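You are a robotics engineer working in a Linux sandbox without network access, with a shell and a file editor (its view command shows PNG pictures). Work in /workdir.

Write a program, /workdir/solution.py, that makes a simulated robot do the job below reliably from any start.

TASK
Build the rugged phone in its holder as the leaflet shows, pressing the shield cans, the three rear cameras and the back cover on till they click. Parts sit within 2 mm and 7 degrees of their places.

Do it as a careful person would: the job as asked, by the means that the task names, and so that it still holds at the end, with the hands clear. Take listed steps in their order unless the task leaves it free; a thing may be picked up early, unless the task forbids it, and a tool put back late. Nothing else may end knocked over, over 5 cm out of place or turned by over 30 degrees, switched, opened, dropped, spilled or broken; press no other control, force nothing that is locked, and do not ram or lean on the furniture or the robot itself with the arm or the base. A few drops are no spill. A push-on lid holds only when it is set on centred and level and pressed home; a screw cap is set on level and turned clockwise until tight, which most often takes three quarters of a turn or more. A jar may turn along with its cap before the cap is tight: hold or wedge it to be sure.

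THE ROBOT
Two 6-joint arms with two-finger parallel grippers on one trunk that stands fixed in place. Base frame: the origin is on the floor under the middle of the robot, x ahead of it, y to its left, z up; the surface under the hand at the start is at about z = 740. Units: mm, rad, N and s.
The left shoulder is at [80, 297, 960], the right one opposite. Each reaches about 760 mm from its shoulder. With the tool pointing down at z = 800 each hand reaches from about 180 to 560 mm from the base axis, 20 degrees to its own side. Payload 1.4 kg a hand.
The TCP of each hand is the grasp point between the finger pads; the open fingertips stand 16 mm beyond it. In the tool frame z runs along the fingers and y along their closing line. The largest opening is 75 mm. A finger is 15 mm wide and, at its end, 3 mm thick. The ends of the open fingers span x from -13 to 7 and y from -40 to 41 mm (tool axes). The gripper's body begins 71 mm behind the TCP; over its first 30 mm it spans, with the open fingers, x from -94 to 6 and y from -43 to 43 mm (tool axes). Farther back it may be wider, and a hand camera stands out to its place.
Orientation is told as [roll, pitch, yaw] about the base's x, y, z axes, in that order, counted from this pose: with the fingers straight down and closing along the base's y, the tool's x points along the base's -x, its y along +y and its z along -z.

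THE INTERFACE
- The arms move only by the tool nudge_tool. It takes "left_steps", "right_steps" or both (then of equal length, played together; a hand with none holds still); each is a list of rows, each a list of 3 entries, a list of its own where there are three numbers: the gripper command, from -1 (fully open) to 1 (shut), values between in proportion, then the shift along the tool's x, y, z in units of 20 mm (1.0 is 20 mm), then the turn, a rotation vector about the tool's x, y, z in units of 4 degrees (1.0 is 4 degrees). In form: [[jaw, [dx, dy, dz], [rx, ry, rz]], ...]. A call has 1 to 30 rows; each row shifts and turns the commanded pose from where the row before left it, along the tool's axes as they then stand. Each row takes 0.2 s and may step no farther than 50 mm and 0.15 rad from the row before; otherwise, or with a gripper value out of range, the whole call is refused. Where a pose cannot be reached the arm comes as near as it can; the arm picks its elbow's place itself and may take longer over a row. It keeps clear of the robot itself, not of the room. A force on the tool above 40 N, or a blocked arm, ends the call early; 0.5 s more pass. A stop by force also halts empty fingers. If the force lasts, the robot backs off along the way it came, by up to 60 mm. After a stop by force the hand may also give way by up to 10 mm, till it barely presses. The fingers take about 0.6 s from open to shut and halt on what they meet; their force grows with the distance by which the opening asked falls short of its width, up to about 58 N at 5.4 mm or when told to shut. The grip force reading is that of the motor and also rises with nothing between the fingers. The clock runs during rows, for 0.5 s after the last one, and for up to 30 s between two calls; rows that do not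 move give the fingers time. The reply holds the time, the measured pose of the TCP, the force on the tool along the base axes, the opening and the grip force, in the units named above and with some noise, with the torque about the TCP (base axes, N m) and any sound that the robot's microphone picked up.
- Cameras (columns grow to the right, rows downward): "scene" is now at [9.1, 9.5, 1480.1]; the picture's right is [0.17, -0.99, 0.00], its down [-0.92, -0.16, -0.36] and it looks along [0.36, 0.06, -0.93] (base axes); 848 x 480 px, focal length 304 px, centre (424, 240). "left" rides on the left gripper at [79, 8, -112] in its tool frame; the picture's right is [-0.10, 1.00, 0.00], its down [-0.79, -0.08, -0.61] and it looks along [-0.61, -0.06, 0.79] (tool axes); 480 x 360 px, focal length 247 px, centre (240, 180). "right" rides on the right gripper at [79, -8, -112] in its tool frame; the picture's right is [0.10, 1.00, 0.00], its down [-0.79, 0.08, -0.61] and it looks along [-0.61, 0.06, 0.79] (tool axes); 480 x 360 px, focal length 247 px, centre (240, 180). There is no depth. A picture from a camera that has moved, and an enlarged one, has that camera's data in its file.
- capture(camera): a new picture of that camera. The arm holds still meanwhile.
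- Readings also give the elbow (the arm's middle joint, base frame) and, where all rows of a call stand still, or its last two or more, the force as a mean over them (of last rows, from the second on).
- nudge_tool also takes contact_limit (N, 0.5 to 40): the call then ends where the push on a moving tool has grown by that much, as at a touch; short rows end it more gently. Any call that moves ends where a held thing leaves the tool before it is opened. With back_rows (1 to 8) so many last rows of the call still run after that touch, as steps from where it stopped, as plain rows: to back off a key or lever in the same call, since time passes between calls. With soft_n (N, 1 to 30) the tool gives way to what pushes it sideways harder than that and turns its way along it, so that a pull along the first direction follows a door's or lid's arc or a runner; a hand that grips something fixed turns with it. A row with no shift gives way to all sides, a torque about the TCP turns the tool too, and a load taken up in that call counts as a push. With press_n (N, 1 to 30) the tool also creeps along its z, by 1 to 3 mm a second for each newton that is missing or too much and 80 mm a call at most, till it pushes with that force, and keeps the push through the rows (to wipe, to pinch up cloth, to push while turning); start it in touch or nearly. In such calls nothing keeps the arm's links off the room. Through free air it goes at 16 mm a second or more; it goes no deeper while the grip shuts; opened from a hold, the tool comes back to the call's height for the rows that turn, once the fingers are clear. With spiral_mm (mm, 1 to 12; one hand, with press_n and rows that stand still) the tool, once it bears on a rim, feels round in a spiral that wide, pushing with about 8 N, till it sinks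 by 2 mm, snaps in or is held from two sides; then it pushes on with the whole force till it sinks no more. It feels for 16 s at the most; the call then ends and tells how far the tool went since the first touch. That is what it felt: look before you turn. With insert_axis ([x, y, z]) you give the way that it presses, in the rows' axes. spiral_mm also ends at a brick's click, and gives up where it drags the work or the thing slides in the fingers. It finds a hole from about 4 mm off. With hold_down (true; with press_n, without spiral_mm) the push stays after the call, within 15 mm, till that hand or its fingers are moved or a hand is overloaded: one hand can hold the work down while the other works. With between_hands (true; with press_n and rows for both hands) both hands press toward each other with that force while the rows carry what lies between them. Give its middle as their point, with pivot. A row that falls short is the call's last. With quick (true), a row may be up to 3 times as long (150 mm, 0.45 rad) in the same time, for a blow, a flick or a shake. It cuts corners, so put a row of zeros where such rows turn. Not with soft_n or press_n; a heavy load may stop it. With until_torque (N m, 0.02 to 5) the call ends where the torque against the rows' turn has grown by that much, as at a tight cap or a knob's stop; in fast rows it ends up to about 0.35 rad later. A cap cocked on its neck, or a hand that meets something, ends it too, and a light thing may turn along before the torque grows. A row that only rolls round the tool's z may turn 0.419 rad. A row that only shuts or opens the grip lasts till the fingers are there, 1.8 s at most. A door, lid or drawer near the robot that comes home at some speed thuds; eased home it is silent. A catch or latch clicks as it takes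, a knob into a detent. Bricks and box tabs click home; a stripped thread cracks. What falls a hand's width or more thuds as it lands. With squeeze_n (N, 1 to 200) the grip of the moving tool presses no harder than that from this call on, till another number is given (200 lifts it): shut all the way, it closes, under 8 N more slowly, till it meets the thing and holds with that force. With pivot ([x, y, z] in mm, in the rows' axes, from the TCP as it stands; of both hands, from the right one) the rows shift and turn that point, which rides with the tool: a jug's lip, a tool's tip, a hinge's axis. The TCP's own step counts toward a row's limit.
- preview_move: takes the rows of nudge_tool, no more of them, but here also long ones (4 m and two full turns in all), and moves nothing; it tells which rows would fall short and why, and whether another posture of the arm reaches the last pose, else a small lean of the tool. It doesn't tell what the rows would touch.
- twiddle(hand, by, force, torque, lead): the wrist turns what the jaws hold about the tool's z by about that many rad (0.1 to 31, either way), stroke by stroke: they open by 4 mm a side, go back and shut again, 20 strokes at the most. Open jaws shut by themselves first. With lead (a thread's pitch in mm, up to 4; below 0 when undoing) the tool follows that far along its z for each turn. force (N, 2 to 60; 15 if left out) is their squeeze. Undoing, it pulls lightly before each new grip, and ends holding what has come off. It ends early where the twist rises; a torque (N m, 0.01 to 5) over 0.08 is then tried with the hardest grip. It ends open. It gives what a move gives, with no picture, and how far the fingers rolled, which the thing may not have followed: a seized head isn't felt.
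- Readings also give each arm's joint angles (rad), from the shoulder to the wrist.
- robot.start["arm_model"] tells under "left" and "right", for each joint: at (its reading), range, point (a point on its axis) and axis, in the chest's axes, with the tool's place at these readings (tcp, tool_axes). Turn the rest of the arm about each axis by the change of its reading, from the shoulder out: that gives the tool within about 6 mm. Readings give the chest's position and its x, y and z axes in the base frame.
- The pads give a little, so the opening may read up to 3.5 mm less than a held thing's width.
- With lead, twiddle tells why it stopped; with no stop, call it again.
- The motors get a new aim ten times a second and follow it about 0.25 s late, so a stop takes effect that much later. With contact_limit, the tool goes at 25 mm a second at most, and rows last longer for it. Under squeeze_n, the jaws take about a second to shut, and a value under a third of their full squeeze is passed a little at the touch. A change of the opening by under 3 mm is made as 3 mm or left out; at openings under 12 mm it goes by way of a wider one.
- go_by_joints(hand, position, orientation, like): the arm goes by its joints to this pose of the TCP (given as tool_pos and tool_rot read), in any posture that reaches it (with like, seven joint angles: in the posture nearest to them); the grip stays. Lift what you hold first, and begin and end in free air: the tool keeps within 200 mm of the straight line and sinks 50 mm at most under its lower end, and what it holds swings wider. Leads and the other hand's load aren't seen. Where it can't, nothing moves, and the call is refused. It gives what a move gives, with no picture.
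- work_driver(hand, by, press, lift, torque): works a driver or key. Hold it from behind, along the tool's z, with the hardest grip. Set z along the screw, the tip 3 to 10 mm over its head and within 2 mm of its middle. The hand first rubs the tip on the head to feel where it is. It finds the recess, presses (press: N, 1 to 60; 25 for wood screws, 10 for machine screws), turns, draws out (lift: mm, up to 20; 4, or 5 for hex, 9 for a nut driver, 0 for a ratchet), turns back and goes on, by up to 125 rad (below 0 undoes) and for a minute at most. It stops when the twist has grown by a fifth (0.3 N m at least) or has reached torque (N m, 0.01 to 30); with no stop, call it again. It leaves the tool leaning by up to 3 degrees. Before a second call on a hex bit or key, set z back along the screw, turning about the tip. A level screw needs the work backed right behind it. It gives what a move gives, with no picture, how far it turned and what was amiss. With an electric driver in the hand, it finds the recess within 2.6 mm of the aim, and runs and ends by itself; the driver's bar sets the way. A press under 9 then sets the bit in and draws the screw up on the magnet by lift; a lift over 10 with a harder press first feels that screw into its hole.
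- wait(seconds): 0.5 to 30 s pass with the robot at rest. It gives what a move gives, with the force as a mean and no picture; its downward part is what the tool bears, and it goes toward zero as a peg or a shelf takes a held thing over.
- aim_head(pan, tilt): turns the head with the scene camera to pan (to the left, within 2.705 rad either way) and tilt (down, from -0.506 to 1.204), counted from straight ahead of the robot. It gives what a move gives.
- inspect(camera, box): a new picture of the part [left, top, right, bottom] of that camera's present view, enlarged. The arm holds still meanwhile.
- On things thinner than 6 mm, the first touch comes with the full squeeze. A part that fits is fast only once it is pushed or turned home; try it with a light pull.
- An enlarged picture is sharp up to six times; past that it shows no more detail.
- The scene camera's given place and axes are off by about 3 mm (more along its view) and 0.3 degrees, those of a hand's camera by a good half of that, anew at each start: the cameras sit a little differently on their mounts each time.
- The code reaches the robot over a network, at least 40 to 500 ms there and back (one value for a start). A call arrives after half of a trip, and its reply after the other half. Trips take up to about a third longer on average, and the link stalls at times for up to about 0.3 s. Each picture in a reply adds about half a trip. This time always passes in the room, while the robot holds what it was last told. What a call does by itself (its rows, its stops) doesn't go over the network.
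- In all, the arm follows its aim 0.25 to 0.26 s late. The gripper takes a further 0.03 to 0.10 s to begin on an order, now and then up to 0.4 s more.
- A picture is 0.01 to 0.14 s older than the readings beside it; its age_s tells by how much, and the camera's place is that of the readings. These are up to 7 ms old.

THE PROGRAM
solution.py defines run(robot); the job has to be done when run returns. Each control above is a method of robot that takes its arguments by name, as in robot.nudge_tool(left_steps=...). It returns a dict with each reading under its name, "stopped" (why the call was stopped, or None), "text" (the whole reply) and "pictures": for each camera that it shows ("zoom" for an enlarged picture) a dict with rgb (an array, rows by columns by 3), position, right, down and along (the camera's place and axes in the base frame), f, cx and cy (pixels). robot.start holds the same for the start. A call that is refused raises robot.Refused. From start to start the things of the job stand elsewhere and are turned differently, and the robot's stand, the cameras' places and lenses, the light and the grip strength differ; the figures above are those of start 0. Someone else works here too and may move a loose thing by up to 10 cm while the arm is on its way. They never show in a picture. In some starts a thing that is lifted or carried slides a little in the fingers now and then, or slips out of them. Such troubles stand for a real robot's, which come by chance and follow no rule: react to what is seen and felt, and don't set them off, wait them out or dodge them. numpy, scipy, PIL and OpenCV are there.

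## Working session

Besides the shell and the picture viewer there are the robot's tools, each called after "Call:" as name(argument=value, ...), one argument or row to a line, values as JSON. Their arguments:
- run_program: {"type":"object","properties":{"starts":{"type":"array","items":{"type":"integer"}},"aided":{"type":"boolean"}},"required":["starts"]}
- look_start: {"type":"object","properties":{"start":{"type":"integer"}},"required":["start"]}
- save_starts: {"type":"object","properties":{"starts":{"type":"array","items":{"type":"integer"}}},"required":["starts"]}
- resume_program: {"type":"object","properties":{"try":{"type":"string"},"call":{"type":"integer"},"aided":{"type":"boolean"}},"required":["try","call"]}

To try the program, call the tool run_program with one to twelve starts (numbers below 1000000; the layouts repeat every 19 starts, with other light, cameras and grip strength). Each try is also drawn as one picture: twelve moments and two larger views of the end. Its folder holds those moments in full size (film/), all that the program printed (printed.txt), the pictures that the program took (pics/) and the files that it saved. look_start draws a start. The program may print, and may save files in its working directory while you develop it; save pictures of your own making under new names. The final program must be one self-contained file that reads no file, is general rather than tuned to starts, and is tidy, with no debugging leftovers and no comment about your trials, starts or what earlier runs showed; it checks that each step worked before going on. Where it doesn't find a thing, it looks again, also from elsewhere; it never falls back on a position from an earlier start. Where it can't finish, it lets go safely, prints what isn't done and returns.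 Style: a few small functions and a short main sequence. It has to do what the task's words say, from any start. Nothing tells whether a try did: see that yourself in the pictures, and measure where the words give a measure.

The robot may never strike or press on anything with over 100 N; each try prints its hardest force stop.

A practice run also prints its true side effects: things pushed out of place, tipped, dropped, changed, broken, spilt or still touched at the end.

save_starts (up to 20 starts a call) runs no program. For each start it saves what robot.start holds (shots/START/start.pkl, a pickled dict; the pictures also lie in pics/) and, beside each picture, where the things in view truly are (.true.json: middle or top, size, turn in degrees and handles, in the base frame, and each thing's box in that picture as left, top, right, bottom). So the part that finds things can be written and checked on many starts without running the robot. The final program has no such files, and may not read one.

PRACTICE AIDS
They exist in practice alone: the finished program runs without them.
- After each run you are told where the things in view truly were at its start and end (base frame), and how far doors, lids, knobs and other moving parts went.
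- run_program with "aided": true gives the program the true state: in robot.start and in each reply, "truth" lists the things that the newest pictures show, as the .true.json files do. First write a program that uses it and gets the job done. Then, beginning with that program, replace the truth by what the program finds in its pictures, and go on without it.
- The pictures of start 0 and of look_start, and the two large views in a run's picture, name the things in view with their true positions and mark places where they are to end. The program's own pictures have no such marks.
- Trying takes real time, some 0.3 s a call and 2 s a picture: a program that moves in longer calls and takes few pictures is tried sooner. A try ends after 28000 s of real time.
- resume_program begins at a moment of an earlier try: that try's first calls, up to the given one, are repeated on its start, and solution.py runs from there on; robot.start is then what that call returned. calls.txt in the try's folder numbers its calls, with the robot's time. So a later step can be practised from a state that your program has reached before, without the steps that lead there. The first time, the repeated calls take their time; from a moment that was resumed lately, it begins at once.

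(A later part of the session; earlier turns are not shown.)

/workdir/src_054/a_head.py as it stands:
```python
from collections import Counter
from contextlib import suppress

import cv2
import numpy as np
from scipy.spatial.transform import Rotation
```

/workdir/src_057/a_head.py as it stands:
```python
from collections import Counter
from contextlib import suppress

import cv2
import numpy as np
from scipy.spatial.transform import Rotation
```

```bash
cd /workdir && cat src/a_head.py src/b_model.py src/c_geom.py
```

```text
from collections import Counter
from contextlib import suppress

import cv2
import numpy as np
from scipy.optimize import linprog
from scipy.spatial.transform import Rotation


# ---------------------------------------------------------------- shapes
# Lengths are in mm. The "mat frame" has its origin on the mat under the phone's middle, x across the phone and
# y toward its camera end. A shape is a list of upright solids, turned as the part lies in the phone.

MAT, TABLE, PINK, NAVY = (85, 145, 200), (165, 160, 150), (230, 175, 185), (40, 50, 110)
WHITE, SILVER, STEEL, GREY = (232, 228, 212), (205, 203, 200), (120, 145, 170), (135, 135, 137)
DARK, CHARCOAL, BLACK, ORANGE, BROWN = (70, 70, 70), (60, 60, 60), (50, 50, 50), (228, 128, 48), (150, 75, 30)
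PCB, GREEN, RED, BLUE, GOLD = (50, 78, 136), (35, 115, 55), (235, 95, 85), (65, 100, 195), (205, 165, 75)
FOAM, FLOOR, PCB_TOP, WALL = 7.85, 15.4, 1.45, 2.5
SIDES = (-1, 1)


def box(x, y, sx, sy, z0, z1, top, side=None, corner=0.0):
    """One solid: middle, half sizes, heights, corner radius, colour of its top and of its sides."""
    return [[x, y, sx / 2, sy / 2, z0, z1, corner, *top, *(side or np.multiply(top, 0.75))]]


def disc(x, y, d, z0, z1, top, side=None):
    return box(x, y, d, d, z0, z1, top, side, d / 2)


def label(x, y, sx, sy, z, colour, corner=0.0):
    return box(x, y, sx, sy, z - 0.3, z + 0.05, colour, colour, corner)


def dot(x, y, d, z, colour):
    return label(x, y, d, d, z, colour, d / 2)


def join(shapes):
    return sum(shapes, [])


def fence(x, y, sx, sy, z0, z1, thick, colour, side):
    """Four walls round an opening of sx by sy."""
    return join(box(x + s * (sx + thick) / 2, y, thick, sy + 2 * thick, z0, z1, colour, side)
                + box(x, y + s * (sy + thick) / 2, sx, thick, z0, z1, colour, side) for s in SIDES)


def pocket(x, y, sx, sy, floor=ORANGE, wall=BROWN):
    return label(x, y, sx + 0.5, sy + 0.5, FLOOR, floor) + fence(x, y, sx + 0.5, sy + 0.5, FLOOR, FLOOR + 1.5, 1.1, GREY, wall) \
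        + fence(x, y, sx + 2.7, sy + 2.7, FLOOR, FLOOR + WALL, 0.4, GREY, GREY)


def socket(x, y, sx, sy):
    top = PCB_TOP + WALL
    return label(x, y, sx + 0.8, sy + 0.8, PCB_TOP, BLACK) + fence(x, y, sx + 0.8, sy + 0.8, PCB_TOP, top - 1.15, 0.9, SILVER, BLACK) \
        + fence(x, y, sx + 2.6, sy + 2.6, top - 1.2, top, 0.35, SILVER, SILVER) + fence(x, y, sx + 3.3, sy + 3.3, PCB_TOP, top, 0.03, SILVER, PCB)


def lens(size, ring):
    return box(0, 0, size - 0.15, size - 0.15, 0, 5.7, SILVER, STEEL, 1) + label(0, 0, size - 1.45, size - 1.45, 6.45, BLACK) \
        + disc(0, 0, size - 2.3, 6.5, 8.35, ring) + dot(0, 0, size - 4.55, 8.35, BLACK) + dot(0, 0, size * 0.29, 8.4, NAVY)


def can(size, columns, colour, side):
    return box(0, 0, size - 0.2, 9.8, 0, 3.7, colour, side, 1) \
        + join(dot(4 * k - 2 * columns + 2, 2 * s, 0.95, 3.95, DARK) for k in range(columns) for s in SIDES)


def window(x0, x1, x, size):
    """The strip of the bracket's plate from x0 to x1, with a square window at x."""
    return join(box((a + b) / 2, 0, b - a, 35, 3.9, 5.5, CHARCOAL) for a, b in ((x0, x - size / 2), (x + size / 2, x1))) \
        + join(box(x, (a + b) / 2, size, b - a, 3.9, 5.5, CHARCOAL) for a, b in ((-17.5, 6.5 - size / 2), (6.5 + size / 2, 17.5)))


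MAT_SHAPE = box(-62.2, 0, 328.6, 698.8, -8, 0, MAT, (150, 130, 90), 5)
MAT_MIDDLE = np.array([*MAT_SHAPE[0][:2], 0])
HOLDER = box(0, 0, 108, 198, 0, 11.55, WHITE, (170, 175, 170), 7) + join(
    box(45.25 * a, 78.4 * b, 6.1, 30, 11.55, 14.8, WHITE) + box(26.8 * a, 90.3 * b, 30.9, 6.1, 11.55, 14.8, WHITE) for a in SIDES for b in SIDES)
FRAME = box(0, 0, 81.8, 171.9, 11.55, FLOOR, GREY, BLACK, 10) + join(
    box(38.1 * s, 0, 1.5, 151.5, FLOOR, FLOOR + WALL, GREY, DARK) + box(0, 83.1 * s, 61.5, 1.5, FLOOR, FLOOR + WALL, GREY, DARK) for s in SIDES) \
    + pocket(26, 74, 12, 12) + pocket(0, 74, 20, 12) + pocket(-26, 74, 15, 12) + pocket(26.25, -56.5, 17.5, 15) + pocket(-21, -56.5, 28, 15) \
    + pocket(32.6, 14, 5, 20) + pocket(-32.6, -34, 5, 20) + pocket(0, -10, 54, 70, DARK, BLACK) + dot(5, -56.5, 13.5, FLOOR + 1.45, ORANGE) \
    + join(disc(x, y, 2.9, FLOOR, 25.4, GOLD, (150, 105, 30)) for x, y in ((30, 36.5), (-32.5, 36.5), (32.5, -34), (-32.5, 14), (17, -72), (-12, -72)))
ANTENNA = box(0, 0, 4.95, 20, 0, 6.15, GREEN, corner=1) + join(label(0, 4.72 * k, 3.1, 3.1, 6.2, (240, 210, 110)) for k in (-1.5, -0.5, 0.5, 1.5))
SHAPES = {
    'main board': box(0, 0, 71.9, 35, 0, PCB_TOP, PCB, corner=2) + socket(22.5, 6.5, 12, 12) + socket(1, 6.5, 14, 14)
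    + socket(-23, 6.5, 17, 17) + socket(14, -10.5, 17, 10) + socket(-16, -10.5, 24, 10),
    'headphone socket': box(0, 0, 14.95, 11.9, 0, 6.3, WHITE, corner=1) + label(0, 0, 5.4, 11.3, 6.35, BLACK),
    'earpiece': box(0, 0, 19.75, 11.75, 0, 6.35, BLACK, corner=1) + label(0, 0, 16.1, 8.55, 6.4, (150, 150, 145), 2),
    'selfie camera': box(0, 0, 11.8, 11.8, 0, 5.3, BLACK, corner=1) + disc(0, 0, 8, 5.3, 6.9, BLACK) + dot(0, 0, 2.6, 6.9, NAVY),
    'long shield can': can(24, 5, SILVER, STEEL),
    'short shield can': can(17, 3, GOLD, (115, 115, 70)),
    'large camera': lens(17, BLACK),
    'medium camera': lens(14, BLUE),
    'small camera': lens(12, (200, 55, 45)),
    'camera bracket': window(-36, -10, -23, 18.6) + window(-10, 12, 1, 15.6) + window(12, 36, 22.5, 13.6),
    'loudspeaker': box(0, 0, 27.75, 14.7, 0, 6.8, BLACK, corner=1) + label(0, 0, 22.55, 10.6, 6.85, (150, 150, 145), 2.5),
    'vibration motor': disc(0, 0, 12.9, 0, 6, (170, 170, 165), STEEL) + dot(0, 0, 9.1, 6.55, BLUE),
    'sim reader': box(0, 0, 17.25, 14.65, 0, 5.8, SILVER, STEEL, 1) + label(0, 0, 14.75, 6.05, 5.9, (85, 80, 65)),
    'charge port board': box(0, 0, 46, 14, 0, PCB_TOP, PCB, corner=1) + box(0.1, -3.3, 8.6, 7.6, PCB_TOP, 4.35, (185, 180, 172), GREY, 1),
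    'port guard': box(0, 0, 50, 14.1, 3.9, 5.45, WHITE, corner=1.5) + join(box(21.7 * s, 0, 1.5, 11.7, 0, 3.9, WHITE) for s in SIDES)
    + dot(17, 2.1, 3.9, 5.45, GREY) + dot(-12, 2.1, 3.9, 5.45, GREY),
    'far antenna strip': ANTENNA,
    'near antenna strip': ANTENNA,
    'battery': box(0, 0, 53.9, 70.1, 0, 7, (215, 212, 212), (160, 170, 185), 2) + label(0, 30.45, 52.3, 7.65, 7, RED)
    + box(0, 36.6, 12, 3.8, 0.8, 4.3, (205, 125, 50)),
    'charging coil': box(0, 0, 72, 56, 0, 1.4, DARK, corner=2.5) + disc(0, 0, 41.6, 1.4, 4.4, (190, 120, 70), (110, 60, 30)) + dot(0, 0, 16.6, 4.4, DARK),
    'back cover': box(0, 3, 82, 172, 0, 14.5, (225, 115, 60), (160, 70, 30), 9) + box(0, 57.2, 68.4, 24, 14.5, 15.6, BLACK, corner=4)
    + box(0, 0, 25.5, 70, 14.5, 23.5, BLACK, corner=4),
}
# The kit's foam blocks: middle, size, and the turn in degrees of the part that belongs on each.
KIT = {
    'main board': (3, 160, 49.8, 21.8, 0), 'headphone socket': (43, 322, 12, 9, 0), 'earpiece': (43, 225, 9, 17, 90),
    'selfie camera': (43, 275, 9, 9, 0), 'long shield can': (-27, 225, 21, 7, 0), 'short shield can': (-27, 275, 7, 14, 90),
    'large camera': (-97, 225, 14, 14, 0), 'medium camera': (-97, 275, 11, 11, 0), 'small camera': (-97, 322, 9, 9, 0),
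    'camera bracket': (-132, 160, 69.9, 30, 0), 'loudspeaker': (43, -255, 25, 12, 0), 'vibration motor': (43, -315, 10, 10, 0),
    'sim reader': (-22, -255, 12, 14.5, 90), 'charge port board': (-127, -255, 35.9, 9.9, 0), 'port guard': (-127, -315, 45.9, 10.8, 0),
    'far antenna strip': (-12, -315, 4.9, 17, 0), 'near antenna strip': (-57, -315, 4.9, 17, 0),
    'battery': (13, -170, 39.9, 54, 0), 'charging coil': (-122, -170, 53.9, 40, 0),
}
BOARD = MAT_SHAPE + join(box(x, y, sx, sy, 0, FOAM, PINK, (185, 140, 160)) for x, y, sx, sy, _ in KIT.values())
# The parts in the leaflet's order: the place in the phone, the part that it is measured from, the width to grip
# across x and across y, and how far above its underside the fingers end, either way or each way.
PARTS = {
    'main board': ((0, 47.5, 17.5), None, (72, 35), -0.4),
    'headphone socket': ((-26, 74, FLOOR), None, (15, 12), 2.9),
    'earpiece': ((0, 74, FLOOR), None, (20, 12), 2.9),
    'selfie camera': ((26, 74, FLOOR), None, (12, 12), 3.0),
    'long shield can': ((-16, -10.5, PCB_TOP), 'main board', (24, 10), 1.5),
    'short shield can': ((14, -10.5, PCB_TOP), 'main board', (17, 10), 1.5),
    'large camera': ((-23, 6.5, PCB_TOP), 'main board', (17, 17), 2.6),
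    'medium camera': ((1, 6.5, PCB_TOP), 'main board', (14, 14), 2.6),
    'small camera': ((22.5, 6.5, PCB_TOP), 'main board', (12, 12), 2.6),
    'camera bracket': ((0, 47.5, 17.4 + PCB_TOP), None, (72, 35), (2.2, 3.4)),
    'loudspeaker': ((-21, -56.5, FLOOR), None, (28, 15), 3.2),
    'vibration motor': ((5, -56.5, FLOOR), None, (13, 13), 2.8),
    'sim reader': ((26.25, -56.5, FLOOR), None, (17.5, 15), 2.7),
    'charge port board': ((0, -74.1, 17.4), None, (46, 14), -0.6),
    'port guard': ((0, -74.1, 17.4 + PCB_TOP), None, (50, 14), (2.2, 3.4)),
    'far antenna strip': ((32.6, 14, FLOOR), None, (5, 20), 2.9),
    'near antenna strip': ((-32.6, -34, FLOOR), None, (5, 20), 2.9),
    'battery': ((0, -10, FLOOR), None, (54, 70), 2.8),
    'charging coil': ((0, -10, FLOOR + 7), None, (41.6, 41.6), 1.75),
    'back cover': ((0, -3, FLOOR), None, (25.5, 70), 16),
}
ROUND = ('vibration motor', 'charging coil')
FIRM = (BOARD, HOLDER, FRAME, SHAPES['main board'])
THIN = ('main board', 'charge port board')
# Parts that come down at a slant toward y, to pass their neighbours, and parts that the fingers may open only so far round.
SLANTS, SNUG = {'battery': -0.17}, {'charging coil': 8}
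# Wide parts, whose size in a picture tells how far off they are.
FLAT = (*THIN, 'camera bracket', 'port guard', 'battery', 'charging coil')
CLICKS = ('long shield can', 'short shield can', 'large camera', 'medium camera', 'small camera', 'back cover')
# ---------------------------------------------------------------- poses

def pose(p=(0, 0, 0), rotation=np.eye(3)):
    T = np.eye(4)
    T[:3, :3], T[:3, 3] = rotation, p
    return T


def turn(axes, *degrees):
    return Rotation.from_euler(axes, degrees if len(degrees) > 1 else degrees[0], degrees=True).as_matrix()


def flat(x, y, z, yaw=0.0):
    return pose((x, y, z), turn('z', yaw))


def inv(T):
    return pose(-T[:3, :3].T @ T[:3, 3], T[:3, :3].T)


def carry(T, points):
    return np.asarray(points, float) @ T[:3, :3].T + T[:3, 3]


def step_pose(step):
    return pose(step[:3], Rotation.from_rotvec(step[3:]).as_matrix())


def step_of(T):
    return np.r_[T[:3, 3], Rotation.from_matrix(T[:3, :3]).as_rotvec()]


def yaw_of(T):
    return np.degrees(np.arctan2(T[1, 0], T[0, 0]))


def lean_of(T):
    return np.degrees(np.arccos(np.clip(T[2, 2], -1, 1)))


def unit(v):
    return v / (np.linalg.norm(v, axis=-1, keepdims=True) + 1e-9)
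```

```bash
cd /workdir && cat src/e_arm.py
```

```text
# ---------------------------------------------------------------- arms
# A hand's pose has its origin between the ends of the fingers, y along the closing line, z up the fingers and
# x away from its camera.

UPRIGHT = np.diag([-1.0, 1.0, -1.0])
TIPS = pose((2, 0, 16), UPRIGHT)
JOINTS = [0, 1, 3, 4, 5, 6]
STIFFNESS = np.array([80, 80, 80, 10, 10, 10]) * 1000.0
FRICTION = np.array([0.0045, 0.013, 0.009, 0.007, 0.0085, 0.005])
SLACK, BENT, CARRY, NEAR = 0.0025, 0.42, 48, 340
# A finger's sections: height, the far edge's x and the thickness.
FINGER = np.array([[0, 8, 3.2], [20, 26, 7.5], [60, 67, 24], [75, 80, 27]])
# The front edge of the plate that the arms stand on, in the base frame.
PLATE = np.array([163, 0, 856])
# Balls round the hand's bulk, the camera first: their middles in the hand's frame, and their radii.
BULK, RADII = np.array([(-77, 0, 128, 1), *((x, 50 * s, 71, 1) for x in (1, 92) for s in SIDES)]), np.array([24, 10, 10, 10, 10])
FINGERTIPS = np.array([[-4, -39.35, 0.85], [-4, 39.35, 0.85]])


class Failed(Exception):
    """A step didn't work."""


class Stopped(Failed):
    """The robot ended a move early."""


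class Lost(Failed):
    """A part isn't where it was."""


def hand_pose(p, yaw, tilt):
    return pose(p, turn('yz', -tilt, yaw))


class Chain:
    """The joints and links of one arm, in the base frame."""

    def __init__(self, start, side):
        model, chest = start['arm_model'][side], np.array(start['chest position'])
        self.at, self.range = np.array(model['at'])[JOINTS], np.array(model['range'])[JOINTS].T + [[0.02], [-0.02]]
        self.range[0, 2] = BENT
        self.points, self.axes = np.array(model['point'])[JOINTS] + chest, unit(np.array(model['axis'])[JOINTS])
        self.home = pose(model['tcp'] + chest, Rotation.from_matrix(np.transpose(model['tool_axes'])).as_matrix()) @ TIPS

    def forward(self, q):
        """The hand's poses and Jacobians for rows of joint angles."""
        q = np.atleast_2d(q)
        spins = Rotation.from_rotvec(((q - self.at)[..., None] * self.axes).reshape(-1, 3)).as_matrix().reshape(-1, 6, 3, 3)
        T, axes, points = np.tile(np.eye(4), (len(q), 1, 1)), np.zeros((len(q), 6, 3)), np.zeros((len(q), 6, 3))
        for j in range(6):
            axes[:, j], points[:, j] = T[:, :3, :3] @ self.axes[j], T[:, :3, :3] @ self.points[j] + T[:, :3, 3]
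            T[:, :3, :3] = T[:, :3, :3] @ spins[:, j]
            T[:, :3, 3] = points[:, j] - T[:, :3, :3] @ self.points[j]
        T = T @ self.home
        return T, np.concatenate([np.cross(axes, T[:, None, :3, 3] - points), axes], 2).mT

    def inverse(self, T, q=None, rounds=20, offsets=0):
        """Joint angles for the hand's poses, and by how many mm each falls short."""
        T, scale = np.reshape(T, (-1, 4, 4)), np.array([1, 1, 1, 200, 200, 200])
        if q is None:
            bearing = np.arctan2(*(T[:, :2, 3] - self.points[0, :2]).T[::-1])
            roll = (np.arctan2(-T[:, 0, 1], T[:, 1, 1]) - bearing + np.pi) % (2 * np.pi) - np.pi
            mirror = np.sign(self.axes[0, 2])
            q = np.c_[mirror * bearing, np.tile([0.8, 1.3, 1.0, 1.57], (len(T), 1)), -mirror * roll]
        q = np.atleast_2d(q)
        for _ in range(rounds):
            now, J = self.forward(q + offsets)
            gap = scale * np.c_[T[:, :3, 3] - now[:, :3, 3], Rotation.from_matrix(T[:, :3, :3] @ now[:, :3, :3].mT).as_rotvec()]
            J, step = J * scale[:, None], 0 * q
            for _ in range(2):
                J = J * ~((q <= self.range[0]) & (step < 0) | (q >= self.range[1]) & (step > 0))[:, None]
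                step = np.linalg.solve(J.mT @ J + 4 * np.eye(6), J.mT @ gap[..., None])[..., 0]
            q = np.clip(q + step / np.maximum(1, np.abs(step).max(1, keepdims=True) / 0.3), *self.range)
        return q, np.linalg.norm(gap, axis=1)


class Arm(Chain):
    """One arm: its readings, what has been learnt about their errors, and moves that allow for its friction."""

    def __init__(self, robot, side):
        super().__init__(robot.start, side)
        self.robot, self.side, self.jaw = robot, side, 75.0
        self.parked, self.snapped, self.setbacks = False, False, Counter()
        # The readings' errors: six joint offsets, the sag of three joints under load, and the mat's place and turn.
        self.errors, self.cov = np.zeros(13), np.diag(np.r_[[0.04] * 6, [0.015] * 3, 8, 8, 6, 0.6] ** 2)
        # How far each joint trails its command: whichever way it moves, and on top of that against its motion.
        self.drag, self.drag_cov = np.c_[np.zeros(6), FRICTION], np.tile(np.diag([0.005, 0.002]) ** 2, (6, 1, 1))
        self.q = np.array(robot.start[side + '_joint angles'])[JOINTS]
        self.turret = self.q[0]
        self.note(robot.start)
        self.aim, self.command = self.reading, self.q
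        self.mount = inv(self.reading) @ camera_pose(robot.start['pictures'][side])
        self.reset()

    def note(self, reply):
        """Takes in the readings of a reply."""
        self.reply, self.width, self.force = reply, reply[self.side + '_width'], np.array(reply[self.side + '_force'])
        axes = Rotation.from_euler('xyz', reply[self.side + '_tool_rot']).as_matrix() @ UPRIGHT
        self.snapped |= 'snap' in reply['text'] or 'click' in reply['text']
        self.reading = pose(reply[self.side + '_tool_pos'], axes) @ TIPS
        q = self.inverse(self.reading, np.array(reply[self.side + '_joint angles'])[JOINTS], 2)[0][0]
        moved, self.q = np.abs(q - self.q).sum(), q
        self.turret = np.clip(self.turret, q[0] - SLACK, q[0] + SLACK)
        self.cov[:6, :6] += np.eye(6) * 0.002 ** 2 * min(moved, 1)
        self.drag_cov[:, 0, 0] += np.array([0.001, 0.003, 0.003, 0.003, 0.002, 0.001]) ** 2 * moved ** 2 + 0.0003 ** 2

    def offsets(self, q, errors):
        return errors[:6] + np.r_[0, errors[6:9], 0, 0] * self.forward(q)[1][:, 2] / 300

    def pose(self, change=0):
        """Where the hand truly is, in the mat frame."""
        errors = self.errors + change
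        return inv(flat(*errors[9:])) @ self.forward(np.r_[self.turret, self.q[1:]] + self.offsets(self.q, errors))[0][0]

    def angles(self, targets):
        """What the joints read with the hand at poses in the mat frame, and by how many mm each falls short."""
        targets = flat(*self.errors[9:]) @ targets
        q = self.inverse(targets, rounds=12)[0]
        offsets = self.offsets(q - self.errors[:6], self.errors)
        return self.inverse(targets, q - offsets, 6, offsets)

    def reach(self, target):
        q, short = self.angles(target)
        if short[0] > 1:
            raise Failed('a pose is out of reach')
        return q[0]

    def learn(self, seen, cov):
        """Corrects the errors by the camera's pose as a picture shows it."""
        ahead = self.mount @ pose((0, 0, FOCUS))
        back = inv(self.pose() @ ahead)
        H = np.transpose([step_of(back @ self.pose(d * 1e-5) @ ahead) / 1e-5 for d in np.eye(13)])
        gain = self.cov @ H.T @ np.linalg.inv(H @ self.cov @ H.T + cov)
        self.errors = self.errors + gain @ step_of(back @ seen @ pose((0, 0, FOCUS)))
        self.cov = self.cov - gain @ H @ self.cov
        self.cov = (self.cov + self.cov.T) / 2

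    def row(self, start, end, share=1.0):
        """The robot's row for a share of the way from one aim to another."""
        step = share * step_of(TIPS @ inv(start) @ end @ inv(TIPS))
        return [float(np.clip(1 - self.jaw / 37.5, -1, 1)), list(step[:3] / 20), list(np.degrees(step[3:]) / 4)]

    def send(self, commands, **options):
        """Moves through the commanded joint angles, one row each, or more where the steps are long."""
        rows = []
        for aim in self.forward(np.clip(commands, *self.range))[0]:
            step = step_of(TIPS @ inv(self.aim) @ aim @ inv(TIPS))
            for k in range(int(max(np.linalg.norm(step[:3]) / 45, np.linalg.norm(step[3:]) / 0.14)) + 1, 0, -1):
                rows.append(self.row(self.aim, aim, 1 / k))
                self.aim = self.aim @ inv(TIPS) @ step_pose(np.r_[np.multiply(rows[-1][1], 20), np.radians(rows[-1][2]) * 4]) @ TIPS
        self.command = commands[-1]
        for first in range(0, len(rows), 30):
            self.note(self.robot.nudge_tool(**{self.side + '_steps': rows[first:first + 30]}, **options))
            why = self.reply['stopped'] or ('out of reach' in self.reply['text'] and 'the arm fell short')
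            if why:
                say('STOP', why, self.force, self.width, self.reply['text'].splitlines()[-1][:200])
                self.aim, self.command = self.reading, self.q + self.drag[:, 0]
                self.reset()
                raise Stopped(why)

    def reset(self):
        """Sets the robot's own aim to the command anew: the two drift apart over many moves."""
        command = np.clip(self.command, *self.range)
        aim = self.forward(command)[0][0]
        tool = aim @ inv(TIPS)
        with suppress(self.robot.Refused):
            self.note(self.robot.go_by_joints(hand=self.side, position=list(tool[:3, 3]), like=list(np.insert(command, 2, 0)),
                                              orientation=list(Rotation.from_matrix(tool[:3, :3] @ UPRIGHT).as_euler('xyz'))))
            self.aim = aim

    def trailed(self, command, way):
        """Learns from how far the joints have stayed behind a command after a free move the given ways."""
        H = np.c_[np.ones(6), way]
        PH = np.einsum('jab,jb->ja', self.drag_cov, H)
        gain = PH / ((PH * H).sum(1) + 0.003 ** 2)[:, None]
        self.drag += gain * np.clip(command - self.q - (self.drag * H).sum(1), -0.012, 0.012)[:, None]
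        self.drag_cov -= gain[:, :, None] * PH[:, None]

    def rise(self, q, slant=0):
        """Joint steps that raise the fingertips by 1 mm, at a slant toward y, with every joint in motion so that none sticks."""
        J = self.forward(q)[1][0]
        return np.linalg.solve(np.vstack([J[:3], np.eye(6)[[0, 2, 5]]]), [0, slant, 1, 0.0008, -0.0016, 0.0006])

    def column(self, q, heights, way=-1, slant=0):
        """Commands that go down (-1) or up (1) through the given heights above the joint angles."""
        up = self.rise(q, slant)
        return q + self.drag[:, 0] + way * self.drag[:, 1] * np.sign(up) + np.outer(heights, up)

    def leaning(self, q, ways):
        """Commands that stay at the joint angles, and take up so much of the friction against going down (-1) or up (1)."""
        return self.column(q, np.zeros(len(ways)), np.c_[ways])

    def over(self, target, height, slant=0):
        """The pose that the hand passes at a height on its way down to a target."""
        q = self.reach(target)
        low, high = self.forward([q, q + height * self.rise(q, slant)])[0]
        return pose(target[:3, 3] + (0, slant * height, height), (target @ inv(low) @ high)[:3, :3])

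    def bearing(self, q, forces):
        """Commands that press straight down from the joint angles with the given forces."""
        return self.column(q, [0]) - np.outer(forces, self.forward(q)[1][0, 2] / STIFFNESS)

    def miss(self, target):
        """How far the fingertips are from a pose: ahead, along the closing line and above it."""
        return (self.pose() - target)[:3, 3] @ turn('z', np.degrees(np.arctan2(-target[0, 1], target[1, 1])))

    def come_down(self, target, height=20, before=None):
        """Comes straight down to a pose in free air from above it."""
        q = self.reach(target) - np.r_[SLACK, np.zeros(5)]
        if before is None:
            before = self.column(self.q, np.array([0.15, 0.4, 0.8]) * max(target[2, 3] + height - self.pose()[2, 3], 0), 1)
        commands = [*before, *self.column(q, height * np.array([1, 1, 0.6, 0.3, 0.12, 0.04, 0]))]
        self.send([*commands, commands[-1], q + self.drag[:, 0]])
        self.trailed(commands[-1], -np.sign(self.rise(q)))
        self.turret = self.q[0] + SLACK

    def settle(self, target, tolerance, tries=4):
        """Comes down to a pose anew, so many times at most, till it is met. Tells whether no move was needed."""
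        for count in range(tries):
            say('    settle', count, self.miss(target))
            if (np.abs(self.miss(target)) < tolerance).all():
                return not count
            self.come_down(target)
        return False

    def bear(self, target, force, slant=0):
        """Sinks onto a pose from a little above it, bears on it with a force and eases off, as no click is heard between calls."""
        q = self.reach(target) - np.r_[SLACK, np.zeros(5)]
        self.send([*self.column(q, self.miss(target)[2] * np.array([0.85, 0.6, 0.35, 0.15, 0.05, 0]), slant=slant),
                   *self.bearing(q, force * np.array([0.1, 0.25, 0.5, 0.75, 1, 1, 1, 1, 0.6, 0.2])), *self.leaning(q, [-0.8, -0.45])])
        self.turret = self.q[0] + SLACK

    def push(self, force):
        """Presses straight down from where the fingers bear, up to a force, and eases off again."""
        with suppress(Stopped):
            self.send([*self.bearing(self.q, force * np.r_[0:9, 8, 8, 6, 4, 2, 1, 0] / 8), *self.leaning(self.q, [-0.5, 0])])
        say('  press', self.side, force, self.snapped, self.force)

    def lift(self, height):
        """Goes straight up."""
        self.send([*self.leaning(self.q, [0.5]), *self.column(self.q, [0, 2, 5, min(9, height), height, height], 1)])

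    def meets_body(self, commands):
        """Asks the robot whether its own body is in the way of the commands."""
        aims = [self.aim, *self.forward(np.clip(commands, *self.range))[0]]
        return min(aim[0, 3] for aim in aims) < NEAR and 'body' in self.robot.preview_move(
            **{self.side + '_steps': [self.row(start, end) for start, end in zip(aims, aims[1:])]})['text']

    def route(self, target, level=CARRY):
        """Commands that lead round the robot's body to a level above a pose, and that level's height. None if there is no such way."""
        q, height = self.reach(target), max(20, level - target[2, 3])
        ends = np.array([self.command, self.column(q, [height])[0]])
        places = self.forward(ends)[0][:, :3, 3]
        count = int(max(np.linalg.norm(places[1] - places[0]) / 22, np.abs(ends[1] - ends[0]).max() / 0.09)) + 2
        share = (1 - np.cos(np.pi * np.arange(1, count) / count))[:, None] / 2
        path = ends[0] + share * (ends[1] - ends[0])
        poses = self.forward(path)[0]
        for bulge in (0, 40, 90):
            poses[:, :3, 3] = places[0] + share * (places[1] - places[0]) + np.sqrt(np.sin(np.pi * share)) * (bulge, 0, 0)
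            path = self.inverse(poses, path, 6)[0]
            if not self.meets_body([*path[::count // 24 + 1], *self.column(q, [height, 0])]):
                return path, height
            if bulge == 90: say('    body', self.side, bulge, target[:3, 3], round(yaw_of(target)), round(lean_of(target)))
        return None

    def can_go(self, target):
        """Whether there is a way to a pose, with some room to spare toward the robot."""
        with suppress(Failed):
            return (flat(*self.errors[9:]) @ target)[0, 3] > NEAR or self.route(pose((-4, 0, -4)) @ target) is not None
        return False

    def go(self, target, level=CARRY):
        """Goes up to a level, over to a pose and down to it."""
        self.parked = False
        if self.pose()[2, 3] < level - 3:
            self.lift(level - self.pose()[2, 3])
        self.reset()
        route = self.route(target, level)
        if route is None:
            raise Failed("the robot's body is in the way")
        self.come_down(target, route[1], route[0])

    def park(self):
        if not self.parked:
            self.go(inv(flat(*self.errors[9:])) @ hand_pose((250, 400 if self.side == 'left' else -400, 950), 0, 0))
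        self.parked = True

    def grip(self, jaw, **options):
        self.jaw = jaw
        self.send([self.command] * 2, **options)

    def view(self, box=None):
        """A new picture of the hand's camera, or of a part of its view, with the fingers and the robot's plate masked."""
        if box is None:
            picture = self.robot.capture(camera=self.side)['pictures'][self.side]
        else:
            picture = self.robot.inspect(camera=self.side, box=[float(b) for b in box])['pictures']['zoom']
        view = View(picture, self.mount, box is not None)
        for s in SIDES:
            corners = np.array([[(x, s * (self.width / 2 + y), z) for x in (-5.3, far) for y in (-0.2, thick + 1)] for z, far, thick in FINGER])
            for k in range(len(FINGER) - 1):
                outline = cv2.convexHull(np.rint(view.pixels(corners[k:k + 2].reshape(-1, 3))).astype(np.int32))
                cv2.fillConvexPoly(view.free, outline, 0)
        view.free[max(0, int(view.pixels(np.array([-5, 40, 74]))[1])):] = 0
        view.T = self.pose() @ self.mount
        eye = flat(*self.errors[9:]) @ view.T
        if eye[2, 3] > PLATE[2]:
            normal = np.cross(PLATE + (8, 0, 0) - eye[:3, 3], (0, 1, 0)) @ eye[:3, :3]
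            v, u = np.indices(view.free.shape)
            view.free[normal[0] * (u - view.centre[0]) + normal[1] * (v - view.centre[1]) + normal[2] * view.f < 0] = 0
        view.free = cv2.erode(view.free, np.ones((7, 7), np.uint8))
        return view

    def find_eye(self):
        """The camera's place on the hand, by where it shows the open fingertips against the mat. None if they aren't clear."""
        rays = []
        for point in FINGERTIPS:
            middle = View(self.robot.start['pictures'][self.side], self.mount).pixels(point)
            view = self.view(np.r_[middle - (40, 30), middle + (40, 30)])
            view.T, tip = self.mount, fingertip(view)
            if tip is None:
                return None
            rays.append(view.rays(tip[None])[0])
        across = np.eye(3) - np.einsum('ka,kb->kab', rays, rays)
        eye = np.linalg.lstsq(np.vstack(across), np.einsum('kab,kb->ka', across, FINGERTIPS).ravel())[0]
        miss = np.abs(np.einsum('kab,kb->ka', across, FINGERTIPS - eye)).max()
        say('tips', self.side, round(miss, 3), eye - self.mount[:3, 3])
        return eye if miss < 0.4 and np.linalg.norm(eye - self.mount[:3, 3]) < 9 else None

    def look(self, things, others=(), close=None):
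        """Looks, finds the hand's true pose by the things of known place, and gives the views.

        close: a point in the mat frame and the size in mm of what is to be seen enlarged round it.
        """
        views = [self.view()]
        guess, best = views[0].T, (0, None, None)
        for reach, roll in ((0, 0), (40, 0), (60, 4), (60, -4), (60, 8), (60, -8)):
            views[0].T = guess @ inv(self.mount) @ flat(0, 0, 0, roll) @ self.mount
            best = max(best, (*place_camera(views, things, others, reach), views[0].T), key=lambda b: b[0])
            if best[0] > 0.6:
                break
        share, cov, views[0].T = best
        self.share = [share]
        if share < 0.4:
            say('NO BEARINGS', share)
            raise Failed('the hand camera finds no bearings')
        if close is not None:
            point, size = close
            half = np.clip(size / 2 * views[0].f / np.linalg.norm(point - guess[:3, 3]), 40, 200) * np.array([1, 0.75])
            middle = np.clip(views[0].pixels(point), half, (480, 360) - half)
            views.append(self.view(np.r_[middle - half, middle + half]))
            views[1].T = views[0].T
            # The phone has some play in its holder, so the holder doesn't count for a close look at something small.
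            things, holder = ([thing for thing in things if (thing[0] is HOLDER and size < 200) == wanted] for wanted in (False, True))
            share, cov = place_camera(views, things, [*others, *holder], 0, rounds=(8, 5, 3))
            self.share += [share]
        self.learn(views[0].T, 4 * cov + np.diag([0.03] * 3 + [0.0008] * 3) ** 2)
        for view in views:
            view.T = self.pose() @ self.mount
        return views
```

```bash
cd /workdir && cat src/f_plan.py
```

```text
# ---------------------------------------------------------------- planning

TILTS = np.arange(-30, 41, 5)
GAPS = (22, 12, 8, 5, 3.5)
SPOTS = np.array([(x, y, 0.0) for x in range(-200, 81, 20) for y in range(-320, 321, 20)])


def above(T, height):
    return pose((0, 0, height)) @ T


def kit_place(name):
    x, y, _, _, yaw = KIT[name]
    return flat(x, y, FOAM, yaw)


def extent(name):
    """A part's size along x and y, and its height."""
    solids = np.asarray(SHAPES[name])
    return np.r_[2 * (np.abs(solids[:, :2]) + solids[:, 2:4]).max(0), solids[:, 5].max()]


def patch(size, step):
    """Points all over a rectangle round the origin."""
    return np.array([(x, y, 0) for x in np.linspace(-size[0] / 2, size[0] / 2, int(size[0] / step) + 2)
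                     for y in np.linspace(-size[1] / 2, size[1] / 2, int(size[1] / step) + 2)])


def heights(things, points):
    """The top of whatever stands under each point."""
    top = np.full(len(points), -8.0)
    for solids, T in things:
        local = carry(inv(T), points)
        solids = np.asarray(solids)
        solids = solids[((solids[:, :2] + solids[:, 2:4] > local[:, :2].min(0)) & (solids[:, :2] - solids[:, 2:4] < local[:, :2].max(0))).all(1)]
        beyond = np.maximum(np.abs(local[:, None, :2] - solids[:, :2]) - solids[:, 2:4] + solids[:, 6:7], 0)
        inside = np.linalg.norm(beyond, axis=2) <= solids[:, 6]
        top = np.maximum(top, np.where(inside, points[:, 2:] + solids[:, 5] - local[:, 2:], -8).max(1, initial=-8))
    return top


def bare(things, points, overhang=0):
    """Whether only the mat lies under the points, or the table up to so many mm beside the mat."""
    return (np.abs(points - MAT_MIDDLE)[:, :2] < np.add(MAT_SHAPE[0][2:4], overhang)).all() and heights(things, points).max() < 0.5


def overlap(things, hand, width, gap, margin=0):
    """How much higher the hand has to be for its fingers to clear the things by a margin while they open from a width by a gap."""
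    points = []
    for z in (0, 1.5, 3, 5, 8, 12):
        far, thick = (np.interp(z, FINGER[:, 0], FINGER[:, k]) for k in (1, 2))
        points += [(x, s * (width / 2 + y), z) for x in np.linspace(-5.5 - margin, far + 0.5 + margin, 9) for s in SIDES
                   for y in np.linspace(0.4, thick + gap / 2 + 0.3 + margin, 7)]
    points = carry(hand, points)
    return (heights(things, points) - points[:, 2]).max()


def strain(arm, hands):
    """What it costs an arm to work at each of the poses: infinite where it can't."""
    q, short = arm.angles(np.array(hands))
    room = np.minimum(q - arm.range[0], arm.range[1] - q)
    # How far the hand stays from the robot's plate, and its camera ahead of that.
    beyond = (arm.forward(q)[0] @ BULK.T)[:, [0, 2]] - PLATE[[0, 2], None]
    clear, ahead = (np.linalg.norm(np.maximum(beyond, 0), axis=1) - RADII).min(1), beyond[:, 0, 0]
    cost = (np.maximum(0.35 - room, 0) * (1, 1, 20, 10, 10, 5)).sum(1) + np.interp(clear, (-10, 7, 30), (10, 2.3, 0)) + 0.05 * np.maximum(55 - ahead, 0)
    return np.where((short < 0.5) & (room.min(1) > 0.1) & (clear > -10) & (ahead > 7), cost, np.inf)


class Grip:
    """A way to hold a part: the arm, the hand's pose and its level axes in the part's frame, the part's width there, and the cost."""

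    def __init__(self, arm, name, yaw, tilt, shift):
        self.arm, self.name, self.yaw, self.tilt = arm, name, yaw, tilt
        self.width, low = (np.broadcast_to(pair, 2)[int(yaw % 180 == 0)] for pair in PARTS[name][2:])
        # The fingertips' lowest corner, and how far from the part's middle it goes for the pads to bear evenly.
        corner, ahead = (-5, -np.interp(tilt, (0, 10, 20, 35), (6.5, 5, 3.5, 2))) if tilt >= 0 else (8, max(7 + 0.28 * tilt, 1))
        self.axes = flat(0, 0, low, yaw) @ pose((-shift, 0, 0))
        self.hand = self.axes @ hand_pose((ahead * (0.7 if name in ROUND else 1), 0, 0), 0, tilt) @ pose((-corner, 0, 0))
        self.cost = ((tilt - 7) / 14) ** 2 + (shift / 20) ** 2 + 2.5 * arm.setbacks[name, yaw]
        self.gaps, self.held = [GAPS[0], GAPS[1]], None

    def make_room(self, ends, things):
        """Chooses how far to open at the source (0) and the goal (1), and holds higher where the fingers need it."""
        raised = 0
        for end, T in ends.items():
            # At the goal the fingers may come to rest on firm things; else they have to clear everything.
            near = [(solids, above(at, -1.1 if end and any(solids is firm for firm in FIRM) else 0.3))
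                    for solids, at in (*things, (SHAPES[self.name], T))]
            options = [(max(overlap(near, T @ self.hand, self.width, gap - 2 * end, (1 - end) * max(gap - 5, 0) / 5), 0), gap)
                       for gap in np.minimum(GAPS[end:], SNUG.get(self.name, 75 - self.width))]
            lift, self.gaps[end] = min(options, key=lambda option: 6 * option[0] + (15, 6)[end] / option[1])
            raised, self.cost = max(raised, lift), self.cost + (15, 6)[end] / self.gaps[end] - 0.5
        self.hand, self.cost = above(self.hand, raised), self.cost + 6 * raised if raised < 1.2 else np.inf


def best_grip(arm, name, yaw, ends, things):
    """The best grip of an arm on a part from one side, for its source (0), its goal (1) or both."""
    shifts = (0, -18, 18) if PARTS[name][2][yaw % 180 > 0] > 50 else (0,)
    grips = [Grip(arm, name, yaw, tilt, shift) for tilt in TILTS for shift in shifts]
    for grip, cost in zip(grips, sum(strain(arm, [T @ grip.hand for grip in grips]) for T in ends.values())):
        grip.cost += cost
    best, least = None, np.inf
    for grip in sorted(grips, key=lambda grip: grip.cost):
        if grip.cost < least:
            grip.make_room(ends, things)
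        if grip.cost < least and (0 not in ends or arm.can_go(ends[0] @ grip.hand)):
            best, least = grip, grip.cost
    return best


def good_grips(arms, name, ends, things):
    """The best grips on a part from its different sides, the best of all first."""
    # The cover goes on held by the ends of its handle: held across, it hides the holder's ends from the camera.
    step = 30 if name in ROUND else 180 if name == 'back cover' and 1 in ends else 90
    grips = (best_grip(arm, name, yaw, ends, things) for arm in arms for yaw in range(0, 360, step))
    return sorted(filter(None, grips), key=lambda grip: grip.cost)[:6]


def free_places(name, near, goal, things):
    """Where a part may be set down on its way from a point to its goal. A thin one can be taken well only from its foam block."""
    if name in THIN:
        return [kit_place(name) @ flat(0, 0, 0, yaw) for yaw in (0, 180)]
    size = extent(name)[:2] + 24
    spots = sorted(SPOTS[::2], key=lambda spot: np.linalg.norm(spot - near) + np.linalg.norm(spot - goal[:3, 3]))
    spots = [spot for spot in spots if bare(things, spot + patch([size.min()] * 2, 7))][:24]
    return [T for spot in spots for yaw in range(0, 360, 15) for T in [flat(*spot, yaw)] if bare(things, carry(T, patch(size, 7)), size.max() / 4)]


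def stopover(arms, name, grips, near, goal, things):
    """The cost, the one of the grips, and the free place near a point that are best for taking a part on to its goal."""
    places, legs = free_places(name, near, goal, things), [grips, good_grips(arms, name, {1: goal}, things)]
    if not (places and all(legs)):
        return np.inf, None, None
    first, second = (np.array([grip.cost + strain(grip.arm, [T @ grip.hand for T in places]) for grip in leg]) for leg in legs)
    costs = first + second.min(0) + [1.5 * (heights(things, carry(T, patch(extent(name)[:2] + 44, 7))).max() > 0.5) for T in places]
    grip, place = np.unravel_index(costs.argmin(), costs.shape)
    return costs.min(), grips[grip], places[place]


def plan(arms, name, source, goal, things, aside=False):
    """The grip for a part and where to put it: at its goal, or at a stopover if that is asked for or no one grip does well at both ends."""
    best = [(np.inf, None, None)] if aside else [(grip.cost, grip, goal) for grip in good_grips(arms, name, {0: source, 1: goal}, things)]
    if not best or best[0][0] > 4:
        cost, grip, place = stopover(arms, name, good_grips(arms, name, {0: source}, things), source[:3, 3], goal, things)
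        best.append((cost + 3, grip, place))
    cost, grip, place = min(best, key=lambda option: option[0])
    if cost == np.inf:
        raise Failed('no grip suits the ' + name)
    return grip, place


def best_hand(arms, point, spot, tilts=TILTS):
    """The arm and the hand's pose that best bring a spot of the hand's frame to a point."""
    turns = np.array([(yaw, tilt) for yaw in range(-180, 180, 15) for tilt in tilts])
    hands = [hand_pose(point, yaw, tilt) @ pose(np.negative(spot)) for yaw, tilt in turns]
    costs = np.array([strain(arm, hands) + (((turns - (0, 8)) / (150, 9)) ** 2).sum(1) for arm in arms])
    for arm, hand in zip(*np.unravel_index(np.argsort(costs, axis=None)[:40], costs.shape)):
        if costs[arm, hand] < np.inf and arms[arm].can_go(hands[hand]):
            return arms[arm], hands[hand]
    raise Failed('a place is out of reach')
```

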